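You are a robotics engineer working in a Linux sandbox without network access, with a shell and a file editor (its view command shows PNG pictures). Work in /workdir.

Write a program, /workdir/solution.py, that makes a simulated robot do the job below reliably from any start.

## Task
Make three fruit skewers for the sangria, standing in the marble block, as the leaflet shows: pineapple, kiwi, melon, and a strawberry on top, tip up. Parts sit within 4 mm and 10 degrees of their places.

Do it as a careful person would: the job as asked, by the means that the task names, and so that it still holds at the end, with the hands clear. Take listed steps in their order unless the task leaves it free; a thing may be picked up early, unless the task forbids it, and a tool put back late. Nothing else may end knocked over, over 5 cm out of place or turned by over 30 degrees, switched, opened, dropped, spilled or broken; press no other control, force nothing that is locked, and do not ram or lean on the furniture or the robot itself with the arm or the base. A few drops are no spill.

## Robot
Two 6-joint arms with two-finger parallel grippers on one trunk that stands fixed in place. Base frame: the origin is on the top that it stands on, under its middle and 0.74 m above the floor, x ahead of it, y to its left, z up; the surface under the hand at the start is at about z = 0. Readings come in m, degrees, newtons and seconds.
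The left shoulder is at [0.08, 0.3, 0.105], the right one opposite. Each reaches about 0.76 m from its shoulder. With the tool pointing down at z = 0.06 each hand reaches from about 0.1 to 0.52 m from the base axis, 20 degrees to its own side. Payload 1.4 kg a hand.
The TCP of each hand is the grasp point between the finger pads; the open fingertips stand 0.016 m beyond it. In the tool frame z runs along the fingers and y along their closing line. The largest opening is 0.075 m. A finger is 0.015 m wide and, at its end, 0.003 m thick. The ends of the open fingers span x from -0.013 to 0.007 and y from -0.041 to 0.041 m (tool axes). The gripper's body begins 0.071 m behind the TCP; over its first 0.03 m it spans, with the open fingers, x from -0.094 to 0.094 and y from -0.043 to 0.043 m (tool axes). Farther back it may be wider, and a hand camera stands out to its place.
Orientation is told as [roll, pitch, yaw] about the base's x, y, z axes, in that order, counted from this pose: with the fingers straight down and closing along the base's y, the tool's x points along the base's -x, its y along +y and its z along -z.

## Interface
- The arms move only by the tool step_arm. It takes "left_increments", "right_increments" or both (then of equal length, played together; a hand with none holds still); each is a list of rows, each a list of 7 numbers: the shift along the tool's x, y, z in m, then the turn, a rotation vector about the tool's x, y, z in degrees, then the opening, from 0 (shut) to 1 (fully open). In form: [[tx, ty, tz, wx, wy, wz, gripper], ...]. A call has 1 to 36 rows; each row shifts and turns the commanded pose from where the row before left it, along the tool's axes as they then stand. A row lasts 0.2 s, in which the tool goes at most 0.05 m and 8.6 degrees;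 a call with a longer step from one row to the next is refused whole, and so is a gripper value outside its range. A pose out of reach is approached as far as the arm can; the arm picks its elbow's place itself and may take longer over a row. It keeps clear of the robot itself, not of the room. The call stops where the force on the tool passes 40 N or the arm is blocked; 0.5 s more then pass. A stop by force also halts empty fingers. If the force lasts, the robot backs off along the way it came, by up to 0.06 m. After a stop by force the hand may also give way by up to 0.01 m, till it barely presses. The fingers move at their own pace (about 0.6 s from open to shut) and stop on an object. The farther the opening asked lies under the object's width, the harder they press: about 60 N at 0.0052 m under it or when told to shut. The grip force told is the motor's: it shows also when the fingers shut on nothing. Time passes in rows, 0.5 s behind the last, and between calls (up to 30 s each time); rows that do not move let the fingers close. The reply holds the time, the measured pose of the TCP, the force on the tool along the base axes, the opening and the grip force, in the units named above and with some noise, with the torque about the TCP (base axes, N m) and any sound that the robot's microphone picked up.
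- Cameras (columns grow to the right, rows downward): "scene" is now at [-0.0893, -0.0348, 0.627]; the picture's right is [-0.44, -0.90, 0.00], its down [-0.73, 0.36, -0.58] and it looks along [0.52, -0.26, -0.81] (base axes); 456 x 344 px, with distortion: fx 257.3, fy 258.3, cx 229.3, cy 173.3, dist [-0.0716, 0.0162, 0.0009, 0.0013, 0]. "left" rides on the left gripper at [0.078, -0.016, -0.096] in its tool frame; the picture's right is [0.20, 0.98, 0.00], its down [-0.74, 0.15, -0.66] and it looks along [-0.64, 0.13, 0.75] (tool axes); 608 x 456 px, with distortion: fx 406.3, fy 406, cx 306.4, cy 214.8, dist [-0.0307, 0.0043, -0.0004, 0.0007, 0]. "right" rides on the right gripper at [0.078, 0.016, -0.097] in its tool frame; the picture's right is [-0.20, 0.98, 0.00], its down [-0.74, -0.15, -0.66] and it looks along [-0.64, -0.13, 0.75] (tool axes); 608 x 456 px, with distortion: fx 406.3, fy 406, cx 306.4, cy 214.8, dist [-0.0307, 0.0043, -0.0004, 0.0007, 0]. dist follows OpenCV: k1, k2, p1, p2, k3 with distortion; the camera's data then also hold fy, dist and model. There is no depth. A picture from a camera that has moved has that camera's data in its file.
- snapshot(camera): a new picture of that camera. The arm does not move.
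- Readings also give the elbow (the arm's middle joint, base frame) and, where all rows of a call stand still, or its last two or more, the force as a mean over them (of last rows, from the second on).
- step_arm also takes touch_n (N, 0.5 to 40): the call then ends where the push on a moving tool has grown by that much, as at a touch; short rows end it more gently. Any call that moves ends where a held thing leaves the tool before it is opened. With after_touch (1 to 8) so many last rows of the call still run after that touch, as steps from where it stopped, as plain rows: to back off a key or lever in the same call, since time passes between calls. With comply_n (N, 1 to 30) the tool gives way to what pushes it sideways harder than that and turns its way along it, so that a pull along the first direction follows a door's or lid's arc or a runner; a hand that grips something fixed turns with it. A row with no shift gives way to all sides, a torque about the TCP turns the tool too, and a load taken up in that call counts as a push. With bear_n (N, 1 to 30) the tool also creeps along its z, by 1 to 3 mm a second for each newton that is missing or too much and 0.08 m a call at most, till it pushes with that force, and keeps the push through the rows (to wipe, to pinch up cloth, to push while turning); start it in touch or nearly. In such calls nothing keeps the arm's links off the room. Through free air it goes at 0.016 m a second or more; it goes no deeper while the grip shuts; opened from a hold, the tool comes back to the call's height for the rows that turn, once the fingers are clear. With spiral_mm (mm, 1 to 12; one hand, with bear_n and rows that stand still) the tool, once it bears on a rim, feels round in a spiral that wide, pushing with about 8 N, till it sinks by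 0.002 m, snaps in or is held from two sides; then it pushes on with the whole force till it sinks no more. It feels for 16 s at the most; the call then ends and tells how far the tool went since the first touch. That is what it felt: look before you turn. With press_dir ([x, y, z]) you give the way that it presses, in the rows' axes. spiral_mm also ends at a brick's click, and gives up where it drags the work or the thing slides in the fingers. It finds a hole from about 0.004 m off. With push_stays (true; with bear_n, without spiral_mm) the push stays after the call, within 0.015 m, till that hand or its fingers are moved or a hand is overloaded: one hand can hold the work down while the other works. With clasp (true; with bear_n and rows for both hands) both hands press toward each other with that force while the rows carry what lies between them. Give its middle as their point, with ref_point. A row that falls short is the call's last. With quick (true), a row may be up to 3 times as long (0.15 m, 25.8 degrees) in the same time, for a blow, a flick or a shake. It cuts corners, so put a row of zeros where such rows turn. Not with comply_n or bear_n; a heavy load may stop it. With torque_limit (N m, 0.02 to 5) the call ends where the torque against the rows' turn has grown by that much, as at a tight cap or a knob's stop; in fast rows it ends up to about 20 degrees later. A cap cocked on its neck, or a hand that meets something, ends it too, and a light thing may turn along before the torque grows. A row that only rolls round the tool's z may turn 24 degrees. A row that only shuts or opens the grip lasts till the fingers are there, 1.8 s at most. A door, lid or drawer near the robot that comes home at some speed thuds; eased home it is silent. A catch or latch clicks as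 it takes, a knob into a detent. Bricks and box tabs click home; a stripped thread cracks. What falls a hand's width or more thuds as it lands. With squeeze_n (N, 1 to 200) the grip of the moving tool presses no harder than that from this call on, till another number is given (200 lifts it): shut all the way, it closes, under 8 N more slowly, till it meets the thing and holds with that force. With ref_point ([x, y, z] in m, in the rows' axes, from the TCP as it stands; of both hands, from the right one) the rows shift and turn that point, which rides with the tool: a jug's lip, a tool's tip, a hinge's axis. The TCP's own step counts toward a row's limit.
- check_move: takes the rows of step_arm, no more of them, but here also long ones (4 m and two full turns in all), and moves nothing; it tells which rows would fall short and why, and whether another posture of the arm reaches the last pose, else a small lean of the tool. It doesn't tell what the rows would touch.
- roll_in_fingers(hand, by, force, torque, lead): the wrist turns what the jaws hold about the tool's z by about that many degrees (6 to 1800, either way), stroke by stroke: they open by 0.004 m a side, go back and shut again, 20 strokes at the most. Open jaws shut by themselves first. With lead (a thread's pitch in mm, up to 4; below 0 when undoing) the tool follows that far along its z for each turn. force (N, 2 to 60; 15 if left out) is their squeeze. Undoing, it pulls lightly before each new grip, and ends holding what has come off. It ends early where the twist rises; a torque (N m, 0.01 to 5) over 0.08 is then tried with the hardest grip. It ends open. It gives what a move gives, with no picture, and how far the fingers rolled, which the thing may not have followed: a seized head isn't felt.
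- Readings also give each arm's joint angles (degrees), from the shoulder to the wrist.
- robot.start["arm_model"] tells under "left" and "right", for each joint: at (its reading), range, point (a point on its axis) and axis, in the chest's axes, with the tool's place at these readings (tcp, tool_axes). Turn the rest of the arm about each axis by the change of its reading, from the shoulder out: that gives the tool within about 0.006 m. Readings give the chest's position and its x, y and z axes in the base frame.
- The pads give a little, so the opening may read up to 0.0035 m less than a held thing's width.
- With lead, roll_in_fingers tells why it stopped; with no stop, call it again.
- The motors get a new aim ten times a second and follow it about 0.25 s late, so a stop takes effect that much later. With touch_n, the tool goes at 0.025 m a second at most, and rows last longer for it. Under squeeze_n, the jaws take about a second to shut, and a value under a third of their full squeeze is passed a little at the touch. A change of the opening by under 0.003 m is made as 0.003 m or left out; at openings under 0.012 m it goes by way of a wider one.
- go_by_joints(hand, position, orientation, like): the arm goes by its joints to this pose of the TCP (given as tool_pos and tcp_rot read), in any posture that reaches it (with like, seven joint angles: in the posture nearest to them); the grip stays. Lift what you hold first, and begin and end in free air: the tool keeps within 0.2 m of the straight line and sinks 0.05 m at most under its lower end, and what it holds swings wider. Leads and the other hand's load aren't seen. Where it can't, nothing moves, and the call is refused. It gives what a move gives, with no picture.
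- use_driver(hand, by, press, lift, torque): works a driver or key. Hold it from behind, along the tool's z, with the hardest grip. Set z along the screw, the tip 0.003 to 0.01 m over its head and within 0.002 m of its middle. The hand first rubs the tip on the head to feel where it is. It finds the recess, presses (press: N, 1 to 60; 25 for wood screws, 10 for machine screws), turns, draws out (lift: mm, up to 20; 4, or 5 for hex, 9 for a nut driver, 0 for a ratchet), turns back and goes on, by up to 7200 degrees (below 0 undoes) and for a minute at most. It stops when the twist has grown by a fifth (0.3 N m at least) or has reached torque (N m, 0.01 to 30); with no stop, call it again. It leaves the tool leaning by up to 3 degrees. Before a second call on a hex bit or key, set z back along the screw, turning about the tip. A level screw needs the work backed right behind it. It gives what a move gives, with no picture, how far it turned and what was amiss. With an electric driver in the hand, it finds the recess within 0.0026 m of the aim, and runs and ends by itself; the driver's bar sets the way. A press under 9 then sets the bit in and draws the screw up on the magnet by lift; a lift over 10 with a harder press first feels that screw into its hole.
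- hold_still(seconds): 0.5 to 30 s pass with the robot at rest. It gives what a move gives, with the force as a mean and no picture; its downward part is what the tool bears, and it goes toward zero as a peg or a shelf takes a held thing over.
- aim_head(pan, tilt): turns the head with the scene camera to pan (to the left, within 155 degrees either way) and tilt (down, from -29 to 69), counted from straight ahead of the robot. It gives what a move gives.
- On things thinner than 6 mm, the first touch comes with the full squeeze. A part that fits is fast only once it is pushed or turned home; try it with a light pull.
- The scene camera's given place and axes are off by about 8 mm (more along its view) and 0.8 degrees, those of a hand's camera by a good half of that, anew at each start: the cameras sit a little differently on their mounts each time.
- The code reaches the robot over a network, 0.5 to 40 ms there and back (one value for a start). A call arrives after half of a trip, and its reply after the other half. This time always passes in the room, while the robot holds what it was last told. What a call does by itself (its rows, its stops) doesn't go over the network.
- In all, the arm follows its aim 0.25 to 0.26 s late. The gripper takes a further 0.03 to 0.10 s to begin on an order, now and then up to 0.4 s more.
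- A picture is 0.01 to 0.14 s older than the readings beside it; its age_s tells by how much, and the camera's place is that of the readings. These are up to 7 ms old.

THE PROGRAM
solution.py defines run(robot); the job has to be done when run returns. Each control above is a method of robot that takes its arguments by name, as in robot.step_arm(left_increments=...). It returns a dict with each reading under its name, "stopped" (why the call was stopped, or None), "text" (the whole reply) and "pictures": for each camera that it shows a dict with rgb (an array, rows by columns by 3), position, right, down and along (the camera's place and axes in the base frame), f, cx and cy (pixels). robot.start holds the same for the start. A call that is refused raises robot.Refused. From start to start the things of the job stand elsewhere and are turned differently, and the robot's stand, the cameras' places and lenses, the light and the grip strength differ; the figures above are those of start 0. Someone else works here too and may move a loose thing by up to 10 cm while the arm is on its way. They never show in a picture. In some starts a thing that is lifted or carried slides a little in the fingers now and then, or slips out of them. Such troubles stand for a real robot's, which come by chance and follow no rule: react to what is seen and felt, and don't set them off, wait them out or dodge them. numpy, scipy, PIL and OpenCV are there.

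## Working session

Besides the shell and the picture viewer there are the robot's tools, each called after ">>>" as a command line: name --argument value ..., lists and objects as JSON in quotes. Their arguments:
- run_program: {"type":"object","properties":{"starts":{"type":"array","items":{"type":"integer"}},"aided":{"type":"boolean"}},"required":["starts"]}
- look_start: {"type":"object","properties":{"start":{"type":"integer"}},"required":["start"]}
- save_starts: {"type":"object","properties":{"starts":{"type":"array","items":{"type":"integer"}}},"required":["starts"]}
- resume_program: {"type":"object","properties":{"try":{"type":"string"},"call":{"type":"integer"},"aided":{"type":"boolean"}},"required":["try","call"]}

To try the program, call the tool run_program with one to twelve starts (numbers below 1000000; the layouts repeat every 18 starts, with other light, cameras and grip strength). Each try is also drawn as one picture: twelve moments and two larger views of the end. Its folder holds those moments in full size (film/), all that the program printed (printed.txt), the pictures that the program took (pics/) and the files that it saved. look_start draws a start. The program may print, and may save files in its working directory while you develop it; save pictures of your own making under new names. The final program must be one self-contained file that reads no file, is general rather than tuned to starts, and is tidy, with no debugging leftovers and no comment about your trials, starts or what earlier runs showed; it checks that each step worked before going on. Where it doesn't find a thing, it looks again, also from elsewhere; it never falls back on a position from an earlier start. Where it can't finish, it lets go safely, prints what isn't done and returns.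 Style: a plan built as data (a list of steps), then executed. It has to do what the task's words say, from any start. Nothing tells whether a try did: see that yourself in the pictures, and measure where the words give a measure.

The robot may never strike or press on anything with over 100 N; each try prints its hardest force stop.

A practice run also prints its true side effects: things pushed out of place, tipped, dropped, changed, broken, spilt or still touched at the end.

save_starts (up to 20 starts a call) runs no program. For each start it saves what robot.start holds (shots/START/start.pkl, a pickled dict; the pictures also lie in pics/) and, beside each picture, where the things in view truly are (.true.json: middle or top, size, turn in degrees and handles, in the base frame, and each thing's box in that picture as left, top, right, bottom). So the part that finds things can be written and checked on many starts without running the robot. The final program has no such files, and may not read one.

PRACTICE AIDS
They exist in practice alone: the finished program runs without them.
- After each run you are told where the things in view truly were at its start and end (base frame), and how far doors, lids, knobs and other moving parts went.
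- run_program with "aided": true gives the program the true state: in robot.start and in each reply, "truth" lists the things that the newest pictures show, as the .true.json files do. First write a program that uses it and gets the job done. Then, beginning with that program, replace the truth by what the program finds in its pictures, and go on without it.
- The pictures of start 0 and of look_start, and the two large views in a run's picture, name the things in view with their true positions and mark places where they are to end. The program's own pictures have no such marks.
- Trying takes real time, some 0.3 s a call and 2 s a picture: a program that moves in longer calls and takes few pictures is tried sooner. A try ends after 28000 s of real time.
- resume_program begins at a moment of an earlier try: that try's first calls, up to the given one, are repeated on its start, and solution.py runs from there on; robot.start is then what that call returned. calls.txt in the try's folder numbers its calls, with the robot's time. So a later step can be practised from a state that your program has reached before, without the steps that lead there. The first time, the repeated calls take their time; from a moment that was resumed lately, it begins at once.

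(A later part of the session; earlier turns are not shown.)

>>> run_program --starts '[3,13,9,0]'

```text
start 3: the program ran to its end; ended at 3283 s after 1231 calls; force stops 0; side effects: none; picture: runs/035_start3/film.png
truly, at the start (base frame, m): marble skewer block middle [0.188, -0.065, 0.016], turned 141.0 degrees; skewer middle [0.388, -0.024, 0.086], turned -87.0 degrees; pineapple chunk middle [0.226, 0.298, 0.015], turned 70.0 degrees; kiwi round middle [0.324, -0.26, 0.013], turned 90.0 degrees; melon ball middle [0.319, 0.164, 0.017], turned 36.0 degrees; hulled strawberry middle [0.338, -0.334, 0.021], turned 56.0 degrees; skewer middle [0.392, -0.079, 0.086], turned -87.0 degrees; pineapple chunk middle [0.191, 0.23, 0.015], turned 2.0 degrees; kiwi round middle [0.395, -0.247, 0.013], turned 22.0 degrees; melon ball middle [0.29, 0.265, 0.017], turned -32.0 degrees; hulled strawberry middle [0.409, -0.322, 0.021], turned -12.0 degrees; skewer middle [0.395, -0.133, 0.086], turned -87.0 degrees; pineapple chunk middle [0.253, -0.272, 0.015], turned -29.0 degrees; kiwi round middle [0.354, 0.232, 0.013], turned -83.0 degrees; melon ball middle [0.267, -0.347, 0.017], turned -63.0 degrees; hulled strawberry middle [0.255, 0.197, 0.021], turned -117.0 degrees
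truly, at the end (base frame, m): marble skewer block middle [0.188, -0.065, 0.016], turned 141.0 degrees; skewer middle [0.251, -0.114, 0.09], turned -49.0 degrees; pineapple chunk middle [0.225, -0.097, 0.054], turned 147.0 degrees; kiwi round middle [0.201, -0.107, 0.04], turned 144.0 degrees; melon ball middle [0.187, -0.064, 0.104], turned -4.0 degrees; hulled strawberry middle [0.13, -0.017, 0.132], turned 111.0 degrees; skewer middle [0.188, -0.064, 0.09], turned -94.0 degrees; kiwi round middle [0.129, -0.017, 0.085], turned 108.0 degrees; melon ball middle [0.129, -0.017, 0.104], turned -108.0 degrees; pineapple chunk middle [0.187, -0.065, 0.067], turned -128.0 degrees; kiwi round middle [0.189, -0.065, 0.085], turned -60.0 degrees; melon ball middle [0.267, -0.347, 0.017], turned -63.0 degrees; hulled strawberry middle [0.035, -0.173, 0.014], turned 122.0 degrees
[181] (test: letting go of the pineapple at [ 191. -123.  212.])
[183] pineapple 1: the pineapple slipped out of the fingers
[227] (test: letting go of the pineapple at [176. -44. 186.])
[229] pineapple 2: the pineapple slipped out of the fingers
[357] pineapple 3: no pineapple is to be found
[387] pineapple 3: no pineapple is to be found
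[416] pineapple 3: no pineapple is to be found
[447] pineapple 3: no pineapple is to be found
[473] pineapple 3: no pineapple is to be found
[506] pineapple 3: no pineapple is to be found
[521] (test: letting go of the kiwi at [164.  19. 243.])
[523] kiwi 1: the kiwi slipped out of the fingers
[573] (test: letting go of the kiwi at [ 186. -108.  261.])
[575] kiwi 2: the kiwi slipped out of the fingers
[628] (test: letting go of the melon at [245.  64. 147.])
[630] melon 1: the melon slipped out of the fingers
[677] (test: letting go of the melon at [244.  31.  99.])
[679] melon 2: the melon slipped out of the fingers
[727] (test: letting go of the strawberry at [115. -27. 190.])
[729] strawberry 1: the strawberry slipped out of the fingers
[820] (test: letting go of the strawberry at [226. -87. 197.])
[822] strawberry 2: the strawberry slipped out of the fingers
[889] strawberry 2: no strawberry is to be found
[918] strawberry 2: no strawberry is to be found
[950] strawberry 2: no strawberry is to be found
[980] strawberry 2: no strawberry is to be found
[1009] strawberry 2: the strawberry is not where it was thought to be
[1045] pineapple 3: the pineapple is not where it was thought to be
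[1077] pineapple 3: the left arm cannot follow a straight line there
[1143] pineapple 3: the pineapple is not where it was thought to be
[1157] pineapple 3: the pineapple is not where it was thought to be
[1171] pineapple 3: the pineapple is not where it was thought to be
[1185] pineapple 3: the pineapple is not where it was thought to be
[1199] strawberry 2: the strawberry is not where it was thought to be
[1231] strawberry 2: no strawberry can be brought there
[1231] strawberry 2: no strawberry can be brought there
[1231] strawberry 2: no strawberry can be brought there
[1231] strawberry 2: no strawberry can be brought there
[1231] strawberry 2: no strawberry can be brought there
[1231] Not done: pineapple 3, kiwi 3, melon 3, strawberry 2, strawberry 3, checking skewer 2, checking skewer 3

start 13: the program ran to its end; ended at 2962 s after 1122 calls; force stops 0; side effects: none; picture: runs/035_start13/film.png
truly, at the start (base frame, m): marble skewer block middle [0.265, -0.296, 0.016], turned -51.0 degrees; skewer middle [0.423, -0.256, 0.086], turned -77.0 degrees; pineapple chunk middle [0.227, -0.008, 0.015], turned 85.0 degrees; kiwi round middle [0.323, -0.538, 0.013], turned 99.0 degrees; melon ball middle [0.352, -0.112, 0.017], turned 51.0 degrees; hulled strawberry middle [0.348, -0.61, 0.021], turned 65.0 degrees; skewer middle [0.435, -0.309, 0.086], turned -77.0 degrees; pineapple chunk middle [0.212, -0.082, 0.015], turned 17.0 degrees; kiwi round middle [0.391, -0.515, 0.013], turned 31.0 degrees; melon ball middle [0.298, -0.023, 0.017], turned -17.0 degrees; hulled strawberry middle [0.416, -0.586, 0.021], turned -3.0 degrees; skewer middle [0.447, -0.363, 0.086], turned -77.0 degrees; pineapple chunk middle [0.255, -0.562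, 0.015], turned -20.0 degrees; kiwi round middle [0.368, -0.038, 0.013], turned -68.0 degrees; melon ball middle [0.28, -0.634, 0.017], turned -54.0 degrees; hulled strawberry middle [0.282, -0.097, 0.021], turned -102.0 degrees
truly, at the end (base frame, m): 
[125] (test: letting go of the pineapple at [ 328. -255.  207.])
[127] pineapple 1: the pineapple slipped out of the fingers
[173] (test: letting go of the pineapple at [ 335. -475.  143.])
[175] pineapple 2: the pineapple slipped out of the fingers
[278] pineapple 3: no pineapple is to be found
[300] pineapple 3: no pineapple is to be found
[321] pineapple 3: no pineapple is to be found
[345] pineapple 3: no pineapple is to be found
[366] pineapple 3: no pineapple is to be found
[389] pineapple 3: no pineapple is to be found
[403] (test: letting go of the kiwi at [ 303. -359.  191.])
[405] kiwi 1: the kiwi slipped out of the fingers
[453] (test: letting go of the kiwi at [ 316. -346.  210.])
[455] kiwi 2: the kiwi slipped out of the fingers
[464] kiwi 2: the kiwi is not where it was thought to be
[553] (test: letting go of the melon at [ 381. -160.  113.])
[555] melon 1: the melon slipped out of the fingers
[601] (test: letting go of the melon at [ 268. -298.  185.])
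[603] melon 2: the melon slipped out of the fingers
[625] (test: letting go of the strawberry at [ 306. -359.  244.])
[627] strawberry 1: the strawberry slipped out of the fingers
[710] (test: letting go of the strawberry at [ 277. -297.  217.])
[712] strawberry 2: the strawberry slipped out of the fingers
[763] strawberry 2: the strawberry is not where it was thought to be
[790] strawberry 2: the strawberry is not where it was thought to be
[814] strawberry 2: the strawberry is not where it was thought to be
[829] strawberry 2: the strawberry is not where it was thought to be
[834] strawberry 2: the strawberry is not where it was thought to be
[891] (straightened)
[900] pineapple 3: the pineapple is not where it was thought to be
[945] pineapple 3: no pineapple is to be found
[969] pineapple 3: no pineapple is to be found
[990] pineapple 3: no pineapple is to be found
[1012] pineapple 3: no pineapple is to be found
[1036] pineapple 3: no pineapple is to be found
[1039] strawberry 2: the strawberry is not where it was thought to be
[1069] strawberry 2: the kiwi is not where it was thought to be
[1097] strawberry 2: the kiwi is not where it was thought to be
[1121] strawberry 2: no strawberry can be brought there
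[1121] strawberry 2: no strawberry can be brought there
[1121] strawberry 2: no strawberry can be brought there
[1122] Not done: pineapple 3, kiwi 3, melon 3, strawberry 2, strawberry 3, checking skewer 2, checking skewer 3

start 9: the program ran to its end; ended at 906 s after 461 calls; force stops 0; side effects: sk pineapple is still touched; picture: runs/035_start9/film.png
truly, at the start (base frame, m): marble skewer block middle [0.275, -0.04, 0.016], turned 174.0 degrees; skewer middle [0.463, 0.034, 0.086], turned -92.0 degrees; pineapple chunk middle [0.227, 0.254, 0.015], turned 127.0 degrees; kiwi round middle [0.241, -0.248, 0.013], turned 85.0 degrees; melon ball middle [0.39, 0.26, 0.017], turned 93.0 degrees; hulled strawberry middle [0.248, -0.324, 0.021], turned 51.0 degrees; skewer middle [0.46, -0.021, 0.086], turned -92.0 degrees; pineapple chunk middle [0.265, 0.188, 0.015], turned 59.0 degrees; kiwi round middle [0.313, -0.242, 0.013], turned 17.0 degrees; melon ball middle [0.29, 0.29, 0.017], turned 25.0 degrees; hulled strawberry middle [0.319, -0.318, 0.021], turned -17.0 degrees; skewer middle [0.458, -0.076, 0.086], turned -92.0 degrees; pineapple chunk middle [0.169, -0.255, 0.015], turned -34.0 degrees; kiwi round middle [0.352, 0.326, 0.013], turned -26.0 degrees; melon ball middle [0.176, -0.331, 0.017], turned -68.0 degrees; hulled strawberry middle [0.328, 0.224, 0.021], turned -60.0 degrees
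truly, at the end (base frame, m): marble skewer block middle [0.275, -0.04, 0.016], turned 174.0 degrees; skewer middle [0.197, -0.031, 0.09], turned -83.0 degrees; pineapple chunk middle [0.274, -0.04, 0.068], turned -3.0 degrees; kiwi round middle [0.241, -0.248, 0.013], turned 85.0 degrees; melon ball middle [0.39, 0.26, 0.017], turned 93.0 degrees; hulled strawberry middle [0.248, -0.324, 0.021], turned 51.0 degrees; skewer middle [0.275, -0.04, 0.09], turned -105.0 degrees; pineapple chunk middle [0.35, -0.046, 0.068], turned 85.0 degrees; kiwi round middle [0.313, -0.242, 0.013], turned 17.0 degrees; melon ball middle [0.29, 0.29, 0.017], turned 25.0 degrees; hulled strawberry middle [0.319, -0.318, 0.021], turned -17.0 degrees; skewer middle [0.349, -0.047, 0.09], turned -128.0 degrees; pineapple chunk middle [0.191, -0.032, 0.185], turned -114.0 degrees; kiwi round middle [0.352, 0.326, 0.013], turned -26.0 degrees; melon ball middle [0.176, -0.331, 0.017], turned -68.0 degrees; hulled strawberry middle [0.328, 0.224, 0.021], turned -60.0 degrees
[143] (test: letting go of the pineapple at [346.  24. 221.])
[145] pineapple 1: the pineapple slipped out of the fingers
[216] (test: letting go of the pineapple at [272. -66. 268.])
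[218] pineapple 2: the pineapple slipped out of the fingers
[293] pineapple 3: the pineapple is not where it was thought to be
[312] pineapple 3: the pineapple is not where it was thought to be
[395] pineapple 3: the right arm cannot follow a straight line there
[396] pineapple 3: the right arm cannot get there
[396] pineapple 3: the right arm cannot get there
[397] pineapple 3: the right arm cannot get there
[398] pineapple 3: the right arm cannot get there
[399] pineapple 3: the right arm cannot get there
[399] taking the hands away: the right arm cannot get there
[400] taking the hands away: the right arm cannot get there
[401] taking the hands away: the right arm cannot get there
[402] taking the hands away: the right arm cannot get there
[402] taking the hands away: the right arm cannot get there
[403] taking the hands away: the right arm cannot get there
[404] taking the hands away: the right arm cannot get there
[405] taking the hands away: the right arm cannot get there
[405] pineapple 3: the right arm cannot get there
[428] pineapple 3: the pineapple does not come to rest over its place
[451] pineapple 3: the pineapple does not come to rest over its place
[452] pineapple 3: the right arm cannot get there
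[452] pineapple 3: the right arm cannot get there
[453] pineapple 3: the right arm cannot get there
[454] pineapple 3: the right arm cannot get there
[455] pineapple 3: the right arm cannot get there
[455] taking the hands away: the right arm cannot get there
[456] taking the hands away: the right arm cannot get there
[457] taking the hands away: the right arm cannot get there
[458] taking the hands away: the right arm cannot get there
[458] taking the hands away: the right arm cannot get there
[459] taking the hands away: the right arm cannot get there
[460] taking the hands away: the right arm cannot get there
[461] taking the hands away: the right arm cannot get there
[461] Not done: pineapple 3, kiwi 1, kiwi 2, kiwi 3, melon 1, melon 2, melon 3, strawberry 1, strawberry 2, strawberry 3, checking skewer 1, checking skewer 2, checking skewer 3, taking the hands away

start 0: the program ran to its end; ended at 1295 s after 731 calls; force stops 0; side effects: none; picture: runs/035_start0/film.png
truly, at the start (base frame, m): marble skewer block middle [0.341, -0.313, 0.016], turned 100.0 degrees; skewer middle [0.448, -0.267, 0.086], turned -90.0 degrees; pineapple chunk middle [0.192, -0.02, 0.015], turned 92.0 degrees; kiwi round middle [0.349, -0.55, 0.013], turned 97.0 degrees; melon ball middle [0.329, -0.108, 0.017], turned 58.0 degrees; hulled strawberry middle [0.371, -0.623, 0.021], turned 63.0 degrees; skewer middle [0.448, -0.322, 0.086], turned -90.0 degrees; pineapple chunk middle [0.186, -0.096, 0.015], turned 24.0 degrees; kiwi round middle [0.418, -0.529, 0.013], turned 29.0 degrees; melon ball middle [0.264, -0.027, 0.017], turned -10.0 degrees; hulled strawberry middle [0.44, -0.602, 0.021], turned -5.0 degrees; skewer middle [0.448, -0.377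, 0.086], turned -90.0 degrees; pineapple chunk middle [0.28, -0.571, 0.015], turned -22.0 degrees; kiwi round middle [0.336, -0.033, 0.013], turned -61.0 degrees; melon ball middle [0.302, -0.643, 0.017], turned -56.0 degrees; hulled strawberry middle [0.257, -0.102, 0.021], turned -95.0 degrees
truly, at the end (base frame, m): marble skewer block middle [0.341, -0.313, 0.016], turned 100.0 degrees; skewer middle [0.353, -0.388, 0.09], turned -101.0 degrees; pineapple chunk middle [0.329, -0.24, 0.067], turned 103.0 degrees; kiwi round middle [0.354, -0.388, 0.085], turned 129.0 degrees; melon ball middle [0.321, -0.3, 0.046], turned 51.0 degrees; hulled strawberry middle [0.371, -0.623, 0.021], turned 63.0 degrees; skewer middle [0.343, -0.313, 0.09], turned -113.0 degrees; pineapple chunk middle [0.342, -0.312, 0.067], turned 99.0 degrees; kiwi round middle [0.327, -0.24, 0.085], turned 175.0 degrees; melon ball middle [0.325, -0.33, 0.046], turned 114.0 degrees; hulled strawberry middle [0.353, -0.387, 0.132], turned 7.0 degrees; skewer middle [0.328, -0.24, 0.09], turned -32.0 degrees; pineapple chunk middle [0.354, -0.388, 0.067], turned 15.0 degrees; kiwi round middle [0.343, -0.312, 0.085], turned -150.0 degrees; melon ball middle [0.354, -0.387, 0.104], turned -6.0 degrees; hulled strawberry middle [-0.063, -0.466, 0.014], turned -162.0 degrees
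[142] (test: letting go of the pineapple at [ 345. -174.  135.])
[144] pineapple 1: the pineapple slipped out of the fingers
[190] (test: letting go of the pineapple at [ 324. -319.  222.])
[192] pineapple 2: the pineapple slipped out of the fingers
[267] pineapple 3: the pineapple is not where it was thought to be
[343] (test: letting go of the kiwi at [ 393. -443.  148.])
[345] kiwi 1: the kiwi slipped out of the fingers
[391] (test: letting go of the kiwi at [361. -73. 125.])
[393] kiwi 2: the kiwi slipped out of the fingers
[454] kiwi 3: something stands too near the kiwi
[523] (test: letting go of the melon at [ 333. -371.  208.])
[525] melon 1: the melon slipped out of the fingers
[581] melon 2: the melon is not where it was thought to be
[599] (test: letting go of the melon at [ 300. -293.  257.])
[601] melon 2: the melon slipped out of the fingers
[605] melon 2: no melon can be brought there
[605] melon 2: no melon can be brought there
[605] melon 2: no melon can be brought there
[605] melon 2: no melon can be brought there
[605] melon 3: no melon can be brought there
[605] melon 3: no melon can be brought there
[605] melon 3: no melon can be brought there
[605] melon 3: no melon can be brought there
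[605] melon 3: no melon can be brought there
[605] melon 3: no melon can be brought there
[623] (test: letting go of the strawberry at [ 323. -407.  214.])
[625] strawberry 1: the strawberry slipped out of the fingers
[725] (straightened)
[731] melon 2: no melon can be brought there
[731] melon 2: no melon can be brought there
[731] melon 2: no melon can be brought there
[731] melon 2: no melon can be brought there
[731] melon 2: no melon can be brought there
[731] melon 2: no melon can be brought there
[731] melon 3: no melon can be brought there
[731] melon 3: no melon can be brought there
[731] melon 3: no melon can be brought there
[731] melon 3: no melon can be brought there
[731] melon 3: no melon can be brought there
[731] melon 3: no melon can be brought there
[731] Not done: melon 2, melon 3, strawberry 2, strawberry 3, checking skewer 2, checking skewer 3
```

```bash
cd /workdir && cat dev/src/70_job.py
```

```text
# ---------------------------------------------------------------- the job

# The pad point (tool axes) meets the thing's axis at this height; tilts are the tool's lean from that axis.
Grasp = namedtuple('Grasp', 'pad height tilts best_tilt force doubt')
FRUIT_GRASP = Grasp(np.array([0, 0, 10 * MM]), 11 * MM, np.arange(0, 49, 6) * DEG, 27 * DEG, 3,
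                    spread(0.8, 0.3, 0.6, 1.5, 2.5, 2))
SKEWER_GRASP = Grasp(np.array([-3 * MM, 0, 8 * MM]), 94 * MM, np.arange(8, 39, 5) * DEG, 12 * DEG, 20,
                     spread(2.5, 0.3, 0.6, 1.5, 3, 2))
TIGHT = 0.45  # share of the usual finger spread and clearance that has to do where fruit stands close together
LETTING_GO = 14 * MM  # the fingers open by so much more than a seated part is wide
HOVER, CLOSE, ENGAGED = 10 * MM, 4 * MM, -7 * MM  # heights of a part over the rim or tip that takes it
YAWS = np.r_[-90:-30:15, -32, -25:26:5, 32, 45:91:15] * DEG
PICK_YAWS = np.r_[-115:-30:17, -20:21:10, 30:116:17] * DEG
ANY_TILTS = np.arange(-36, 49, 6) * DEG


def grasp_of(shape):
    return SKEWER_GRASP if shape is SKEWER else FRUIT_GRASP


def hand_on(shape, yaw, tilt):
    """Pose(s) of the tool in the frame of the thing that it holds."""
    grasp = grasp_of(shape)
    return rigid(pointing(yaw, tilt), grasp.height * UP) @ pose(-grasp.pad)


def approach(shape, tool, near=False):
    """Where the tool pauses on its way to a thing: level with a skewer, else back along the fingers."""
    if shape is SKEWER:
        return pose((0.02 if near else 0.05) * np.cross(UP, tool[..., :3, 1])) @ tool
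    return tool @ pose(-(shape.height + 6 * MM if near else 0.075) * UP)


def lifted(shape, tool):
    return pose((0.032 if shape is SKEWER else 0.045) * UP) @ tool


def twist_for(shape, yaw):
    """The turn that sets a square part, threaded at a yaw, in line with the block, and the depth that it takes."""
    off = wrap(-yaw, np.pi / 2) * (not shape.round)
    twist = off - np.clip(off, -2 * DEG, 2 * DEG)
    return twist, np.minimum(-2 * ENGAGED + 0.12 * abs(twist), 0.075)


class Job(Scene):
    """The skills. Each one checks its result, and can be begun again from where a failure left things."""

    def __init__(self, robot):
        super().__init__(robot)
        self.order, self.confirmed = [], [0] * len(HOLES)
        self.vacated, self.leeway = [], 1.0

    def hole_pose(self, hole):
        return self.block.pose @ pose((HOLES[hole] * MM, 0, 0))

    def seat(self, shape, hole):
        """Where a part goes: what carries it, the axis in that frame, and the heights of the rim and of its place."""
        if shape is SKEWER:
            return self.block, pose((HOLES[hole] * MM, 0, 0)), BLOCK.height, HOLE_FLOOR
        skewer, *beneath = self.stacks[hole]
        return skewer, np.eye(4), SKEWER.height, COLLAR + sum(fruit.shape.height for fruit in beneath)

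    def opening_for(self, shape):
        return shape.width + self.leeway * (0.03 if shape is SKEWER else 0.022)

    def room_round(self, arm, thing):
        """The room for the open fingers round a thing, over whatever that stands on."""
        floor = PLATE_FLOOR if thing is arm.load else np.clip(thing.pose[2, 3], 0, BLOCK.height)
        return self.space(arm, self.opening_for(thing.shape), [thing], floor)

    def reaches(self, arm, thing, tools):
        """Readings (approach, lifted, near, there) and costs of taking a thing up or setting it down, by tool pose."""
        shape = thing.shape
        poses = np.stack([approach(shape, tools), lifted(shape, tools), approach(shape, tools, True), tools], 1)
        return self.room_round(arm, thing).rate(poses, self.leeway * 7 * MM)

    def pickups(self, arm, thing, tilts):
        """Yaws, and the readings and costs (tilts by yaws) of taking a thing up."""
        shape, place = thing.shape, thing.pose
        natural = heading((place[:3, 3] - arm.shoulder) @ place[:3, :3])
        yaws = natural + PICK_YAWS if shape.round else natural - wrap(natural, np.pi / 2) + np.array([-90, 0, 90]) * DEG
        q, costs = self.reaches(arm, thing, place @ hand_on(shape, *np.reshape(np.meshgrid(yaws, tilts), (2, -1))))
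        return yaws, q[:, 0].reshape(len(tilts), -1, 6), costs.reshape(len(tilts), -1)

    def deliveries(self, arm, shape, hole, grips):
        """Yaws, and the readings and costs (grips by yaws) of bringing a part, held by each grip, to its seat."""
        base, axis, rim, place = self.seat(shape, hole)
        frame = base.pose @ axis
        yaws = heading((frame[:3, 3] - arm.shoulder) @ frame[:3, :3]) - heading(grips[0, :3, 2]) + YAWS
        twist, depth = twist_for(shape, yaws)
        if shape is SKEWER:
            stations = [(2 * HOVER, yaws), (0, yaws), (place - rim, yaws)]
        else:
            stations = [(HOVER, yaws), (ENGAGED, yaws),
                        ((ENGAGED - depth) / 2, yaws + twist / 2), (-depth, yaws + twist)]
        places = [pose(np.outer(rim + height, UP), np.outer(yaw, UP)) for height, yaw in stations]
        poses = frame @ np.stack(places, 1) @ grips[:, None, None]
        space = self.space(arm, shape.width + LETTING_GO, without=[arm.load])
        q, costs = space.rate(poses.reshape(-1, len(places), 4, 4), 7 * MM)
        return yaws, q[:, 0], costs.reshape(len(grips), -1) + 4 * abs(twist)

    def efforts(self, shape, things, holes):
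        """Costs (arms by holes by things by tilts) of bringing things to holes in one go."""
        grasp, costs = grasp_of(shape), []
        grips = hand_on(shape, 0, grasp.tilts)
        for arm in self.arms:
            up = np.array([self.pickups(arm, thing, grasp.tilts)[2].min(1) for thing in things])
            down = np.array([self.deliveries(arm, shape, hole, grips)[2].min(1) for hole in holes])
            bother = 2 * (not arm.calibrated) + 0.3 * (abs(arm.q - PARKED).max() < 5 * DEG)
            costs.append(up + down[:, None] + ((grasp.tilts - grasp.best_tilt) / (14 * DEG)) ** 2 + bother)
        return self.varied(np.array(costs))

    def choose(self, shape, hole):
        """The arm, part and tilt for this hole that leave the most for the holes still to come, or None."""
        things, level = self.spare(shape), len(self.stacks[hole])
        holes = [hole] + [other for other, stack in enumerate(self.stacks) if other != hole and len(stack) == level]
        costs = self.efforts(shape, things, holes)
        table = costs.min((0, 3)).clip(max=100)
        table[0] = 1.1 * table[0] - 200
        pick = linear_sum_assignment(table)[1][0]
        side, tilt = np.unravel_index(costs[:, 0, pick].argmin(), costs[:, 0, pick].shape)
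        if np.isfinite(costs[side, 0, pick, tilt]):
            return self.arms[side], things[pick], grasp_of(shape).tilts[tilt]

    def free_spots(self, shape):
        """Where a part may be set down: empty slots of the holder, or places where fruit has stood."""
        spots = [self.holder.pose @ pose((x * MM, 0, SLOT_FLOOR)) for x in SLOTS] if shape is SKEWER else self.vacated
        taken = [thing.pose[:3, 3] for thing in self.things() if thing is not self.holder]
        return [Body(shape, spot) for spot in spots if cdist([spot[:3, 3]], taken).min() > 0.046]

    def relocate(self, things, spots, onward):
        """Move one of the things to one of the spots, each with its onward cost; tells whether there was a way."""
        costs = []
        for arm in self.arms:
            up = np.array([self.pickups(arm, thing, ANY_TILTS)[2].min(1) for thing in things])
            down = np.array([self.pickups(arm, spot, ANY_TILTS)[2].min(1) for spot in spots])
            costs.append(up[:, None] + down + np.reshape(onward, (-1, 1)) + (ANY_TILTS / (30 * DEG) - 0.5) ** 2)
        costs = self.varied(np.array(costs))
        if np.isinf(costs.min()):
            return False
        side, pick, spot, tilt = np.unravel_index(costs.argmin(), costs.shape)
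        self.take(self.arms[side], things[pick], ANY_TILTS[tilt])
        self.set_down(self.arms[side], [spots[spot]])
        return True

    def bring_nearer(self, shape, hole):
        """Move a part that cannot be brought to a hole in one go to a spot from which it can."""
        spots = self.free_spots(shape)
        if not spots:
            return False
        return self.relocate(self.spare(shape), spots, self.efforts(shape, spots, [hole]).min((0, 1, 3)))

    def make_room(self, part):
        """Move away a fruit that crowds a part."""
        def apart(body):
            return norm(body.pose[:2, 3] - part.pose[:2, 3])

        neighbours = [thing for thing in self.loose if thing.shape is not SKEWER and 0 < apart(thing) < 0.07]
        for neighbour in sorted(neighbours, key=apart):
            spots = [spot for spot in self.free_spots(neighbour.shape) if apart(spot) > 0.07]
            if spots and self.relocate([neighbour], spots, 0):
                return

    def close_in(self, arm, thing, goal):
        """Readings along a straight and free way of the open fingers toward a thing."""
        path = arm.straight(goal)
        if self.room_round(arm, thing).clearance(path)[:, 0].min() < self.leeway * 3 * MM:
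            raise Trouble(f'something stands too near the {thing.shape.name}')
        return path

    def seize(self, arm, thing, tilt):
        """Shut the fingers on a thing; it is looked at on the way, and the last stretch is felt."""
        shape, grasp = thing.shape, grasp_of(thing.shape)
        self.calibrate(arm)
        arm.open(self.opening_for(shape))
        yaws, q, costs = self.pickups(arm, thing, [tilt])
        grip = hand_on(shape, yaws[self.go_best(arm, q[0], costs[0])], tilt)
        self.see(arm, thing, thing.parent or thing)
        for near in (False, False, True, True):
            station = approach(shape, thing.pose @ grip, near)
            if norm(change(arm.pose, station)[:3]) > 6 * MM:
                arm.follow([self.close_in(arm, thing, station)], 0.012)
                self.see(arm, thing, thing.parent or thing)
        if arm.creep(self.close_in(arm, thing, thing.pose @ grip)) < STALLED:
            arm.settle(thing.pose @ grip, grasp.pad, 1.0 * MM, arm.pose[:3, 1])
            arm.shut(grasp.force)
        if not arm.grips(shape):
            arm.open(self.opening_for(shape))
            arm.follow([arm.straight(station)], 0.012)
            raise Unseen(thing)

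    def take(self, arm, thing, tilt):
        self.seize(arm, thing, tilt)
        self.remove(thing)
        arm.hold(thing, grasp_of(thing.shape))
        arm.follow([arm.straight(lifted(thing.shape, arm.pose))], 0.012)

    def remove(self, thing):
        """Note that a loose thing has left its place."""
        self.loose.remove(thing)
        if thing.shape is not SKEWER:
            self.vacated.append(on_plate(thing.pose))

    def set_down(self, arm, spots):
        """Stand the part in the hand on the handiest of the spots, and let go."""
        part, shape = arm.load, arm.load.shape
        if not spots:
            raise Trouble(f'there is no room to set the {shape.name} down')
        turns = pose(MM * UP, np.outer(np.arange(0, 360, 10) * DEG, UP))
        places = np.vstack([spot.pose @ turns for spot in spots])
        q, costs = self.reaches(arm, part, places @ inverse(part.value))
        place = places[self.go_best(arm, q[:, 1], costs)]
        self.look(arm, part)
        tool = place @ inverse(part.value)
        arm.settle(lifted(shape, tool), part.value[:3, 3], MM)
        if arm.creep(arm.straight(tool)) > 2 * STALLED:
            arm.follow([arm.straight(lifted(shape, tool))], 0.012)
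            raise Trouble(f'something is in the way of the {shape.name}')
        self.note_loose(part, part.pose)
        arm.release(self.opening_for(shape))
        self.withdraw(arm)

    def join(self, arm, hole):
        """Put the part in the hand into its hole or onto its skewer, and let go."""
        part, shape = arm.load, arm.load.shape
        base, axis, rim, place = self.seat(shape, hole)
        if self.unsure(arm, base):
            q, costs = self.deliveries(arm, shape, hole, inverse(part.value)[None])[1:]
            point, tool = carry(base.pose @ axis, 0.05 * UP), arm.tool(q[costs.argmin()])
            self.inspect(arm, [base, part, self.block], point, *arm.bearing(tool, point), 0.27)
        yaws, q, costs = self.deliveries(arm, shape, hole, inverse(part.value)[None])
        yaw = yaws[self.go_best(arm, q, costs[0])]
        twist, depth = twist_for(shape, yaw)
        ahead = (inverse(base.pose @ axis) @ arm.pose)[:3, 2] * (1, 1, 0)

        def tool_at(height):
            turned = yaw + np.interp(height - rim, (-depth, ENGAGED), (twist, 0))
            return base.pose @ axis @ pose(aim + height * UP, turned * UP) @ inverse(part.value)

        def offset():
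            return (inverse(base.pose @ axis) @ part.pose)[:3, 3] - aim - rim * UP

        # The camera judges worst along its line of sight, so a part that does not go on is tried nearer and farther.
        for aim in np.outer((0, -1, 1, -2, 2, -3, 3), ahead / norm(ahead)) * (1.4 if shape is SKEWER else 2.2) * MM:
            self.see(arm, base, part)
            arm.follow([arm.straight(tool_at(rim + CLOSE))], 0.005)
            for _ in range(4):
                arm.settle(tool_at(rim + CLOSE), part.value[:3, 3], 0.5 * MM)
                self.see(arm, base, part)
                if norm(offset()[:2]) < 1.0 * MM and abs(offset()[2] - CLOSE) < 2.5 * MM:
                    break
            else:
                raise Trouble(f'the {shape.name} does not come to rest over its place')
            above = pose((HOVER - CLOSE) * UP) @ arm.pose
            arm.follow([arm.straight(tool_at(rim + ENGAGED))], 0.004)
            if not self.look(arm, part, base) and offset()[2] < ENGAGED / 2 and norm((offset() + aim / 2)[:2]) < 4 * MM:
                break
            arm.follow([arm.straight(above)], 0.008)
        else:
            raise Trouble(f'the {shape.name} does not go on')
        way_down = [tool_at(height) for height in np.linspace(rim + offset()[2], place + MM, 16)[1:]]
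        self.advance(arm, self.space(arm, shape.width + LETTING_GO, without=[part]), way_down, 6 * MM, 0.008)
        self.note_seated(part, hole)
        arm.release(shape.width + LETTING_GO + 0.016 * (shape is SKEWER))
        self.withdraw(arm)

    def note_seated(self, part, hole):
        base, axis, _, place = self.seat(part.shape, hole)
        if part.shape is SKEWER:
            part.put(axis @ pose(place * UP), IN_HOLE, base)
        else:
            part.put(pose(place * UP, heading((inverse(base.pose) @ part.pose)[:3, 0]) * UP), ON_SKEWER, base)
        self.stacks[hole].append(part)

    def note_loose(self, part, spot):
        if part.shape is SKEWER:
            part.put(inverse(self.holder.pose) @ spot, IN_SLOT, self.holder)
        else:
            part.put(on_plate(spot), ON_PLATE)
        self.loose.append(part)

    def confirm(self, arm, part):
        """See that a part stands where it is thought to, on what carries it."""
        point = part.point(0.05 * (part.shape is SKEWER))
        self.inspect(arm, [part, part.parent, self.block], point, arm.bearing(arm.pose, point)[0], 25 * DEG, 0.26)

    def search_dropped(self, arm):
        """A part that has left the fingers may have sunk onto its seat or into a slot; else it is sought below."""
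        part, shape, point = arm.load, arm.load.shape, arm.load.point(0)

        def beneath(place):
            return norm((place[:3, 3] - point)[:2]) < 0.012

        holes = [hole for hole, stack in enumerate(self.stacks)
                 if len(stack) == PARTS.index(shape) and beneath(self.hole_pose(hole))]
        slots = [spot.pose for spot in self.free_spots(SKEWER) if shape is SKEWER and beneath(spot.pose)]
        if holes:
            self.note_seated(part, holes[0])
        elif slots:
            self.note_loose(part, slots[0])
        else:
            part.put(part.pose, FALLEN)
        arm.release(self.opening_for(shape))
        self.withdraw(arm)
        if holes or slots:
            with suppress(Unseen):
                return self.confirm(arm, part)
            (self.stacks[holes[0]] if holes else self.loose).remove(part)
        if shape is not SKEWER:
            self.fallen.append(shape.name)
            self.seek(part)

    def astray(self, hole):
        """How far the top of a stack stands beside its hole's axis."""
        top = self.stacks[hole][-1]
        return (top.point(top.shape.height / 2) - self.hole_pose(hole)[:3, 3]) * (1, 1, 0)

    def straighten(self, arm, hole):
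        """Take a skewer that leans in its hole by its top part, and bring that over the hole."""
        skewer, *_, top = self.stacks[hole]
        self.leeway, tilts = 1.0, FRUIT_GRASP.tilts
        costs = self.pickups(arm, top, tilts)[2].min(1) + ((tilts - FRUIT_GRASP.best_tilt) / (14 * DEG)) ** 2
        self.seize(arm, top, tilts[costs.argmin()])
        goal = pose(-self.astray(hole)) @ arm.pose
        try:
            arm.follow([arm.straight(goal)], 0.004)
            arm.settle(goal, FRUIT_GRASP.pad, 0.7 * MM)
        finally:
            arm.open(self.opening_for(top.shape))
            skewer.put(pose((HOLES[hole] * MM, 0, HOLE_FLOOR)), IN_HOLE, self.block)
            self.withdraw(arm)

    # ---- steps

    def prepare(self):
        """Get the arms out of the way, find everything and learn the errors of the arm that is nearest."""
        for arm in self.arms:
            if not arm.anchored and abs(arm.q - PARKED).max() > 5 * DEG:
                self.draw_back(arm)
                self.park(arm)
        self.survey()
        if not self.spare(SKEWER):
            places = [pose((x * MM, 0, SLOT_FLOOR)) for x in SLOTS]
            self.loose += [Thing(self.belief, SKEWER, place, IN_SLOT, self.holder) for place in places]
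        arm = self.nearest_arm(self.block.point(0))
        self.calibrate(arm)
        self.sight_skewers(arm)
        for shape in FRUITS:
            self.gather(shape, len(HOLES))
        self.order = sorted(range(len(HOLES)), key=lambda hole: -norm(self.hole_pose(hole)[:3, 3] - arm.shoulder))

    def add(self, shape, rank):
        """Add a part to the skewer of this rank, counted from the far end of the block."""
        if not self.order or self.confirmed[rank] < PARTS.index(shape):
            raise Blocked('what belongs beneath it is missing')
        hole, level = self.order[rank], PARTS.index(shape)
        arm = next((arm for arm in self.arms if arm.load), None)
        if arm and arm.load.shape is not shape:
            raise Blocked(f'the {arm.load.shape.name} is still in the hand')
        if len(self.stacks[hole]) == level:
            arm = arm or self.fetch(shape, hole)
            self.join(arm, hole)
        part = self.stacks[hole][level]
        self.confirm(arm or self.nearest_arm(part.point(0)), part)
        self.confirmed[rank] = level + 1

    def fetch(self, shape, hole):
        """Take up a part for a hole, and tell with which arm."""
        if shape is not SKEWER:
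            self.gather(shape, 1)
        if not self.spare(shape):
            raise Trouble(f'no {shape.name} is to be found')
        for leeway in (1, 1, TIGHT, TIGHT, TIGHT):
            self.leeway = leeway
            choice = self.choose(shape, hole)
            if choice:
                self.take(*choice)
                return choice[0]
            if not self.bring_nearer(shape, hole) and leeway == TIGHT:
                self.make_room(self.spare(shape)[0])
        raise Trouble(f'no {shape.name} can be brought there')

    def check(self, rank):
        """Measure a finished skewer from two sides, and set it upright if it leans."""
        if self.confirmed[rank] < len(PARTS):
            raise Blocked('the skewer is not finished')
        hole = self.order[rank]
        skewer, *_, beneath, top = self.stacks[hole]
        arm = self.nearest_arm(top.point(0))
        for _ in range(2):
            skewer.loosen(IN_HOLE)
            for yaw in (30, -30):
                self.inspect(arm, [top, beneath, self.block], top.point(0), yaw * DEG, 30 * DEG, 0.26)
            if norm(self.astray(hole)) < 3.5 * MM:
                return
            self.straighten(arm, hole)
        raise Trouble('the skewer keeps leaning')

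    def finish(self):
        self.let_go()
        for arm in self.arms:
            self.park(arm)

    def let_go(self):
        for arm in self.arms:
            if arm.load:
                self.set_down(arm, self.free_spots(arm.load.shape))

    def recover(self, trouble):
        """Bring what is known up to date after a failure; a part that keeps failing is set down, to be taken anew."""
        for arm in self.arms:
            if arm.load and not arm.grips(arm.load.shape):
                self.search_dropped(arm)
            elif arm.load:
                self.rise(arm)
                self.look(arm)
        thing = getattr(trouble, 'thing', None)
        if thing in self.loose and thing.shape is not SKEWER:
            self.remove(thing)
            self.seek(thing)
        elif thing:
            for arm in self.arms:
                self.rise(arm)
            self.survey()
            arm = next((arm for arm in self.arms if arm.load), self.nearest_arm(self.block.point(0)))
            self.inspect(arm, [self.block], self.block.point(BLOCK.height), distance=0.32)
            self.sight_skewers(arm)
        if self.failures % 3 == 0:
            self.let_go()


Step = namedtuple('Step', 'text skill arguments')
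PLAN = ([Step('finding the block, the skewers and the fruit', Job.prepare, ())]
        + [Step(f'{shape.name} {rank + 1}', Job.add, (shape, rank)) for shape in PARTS for rank in range(len(HOLES))]
        + [Step(f'checking skewer {rank + 1}', Job.check, (rank,)) for rank in range(len(HOLES))]
        + [Step('taking the hands away', Job.finish, ())])
ATTEMPTS = 6


def carry_out(job, step):
    """Try a step until it has worked, and tell whether it did."""
    job.failures = 0
    while job.failures < ATTEMPTS:
        try:
            step.skill(job, *step.arguments)
            return True
        except Blocked:
            break
        except Trouble as trouble:
            print(f'{step.text}: {trouble}')
            job.failures += 1
            try:
                job.recover(trouble)
            except Trouble as further:
                print(f'{step.text}: {further}')
    return False


def run(robot):
    job = Job(robot)
    undone = [step for step in PLAN if not carry_out(job, step)]
    if undone:
        undone = [step for step in PLAN if (step in undone or step is PLAN[-1]) and not carry_out(job, step)]
    print('Not done: ' + ', '.join(step.text for step in undone) if undone else 'All three skewers are made.')
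```

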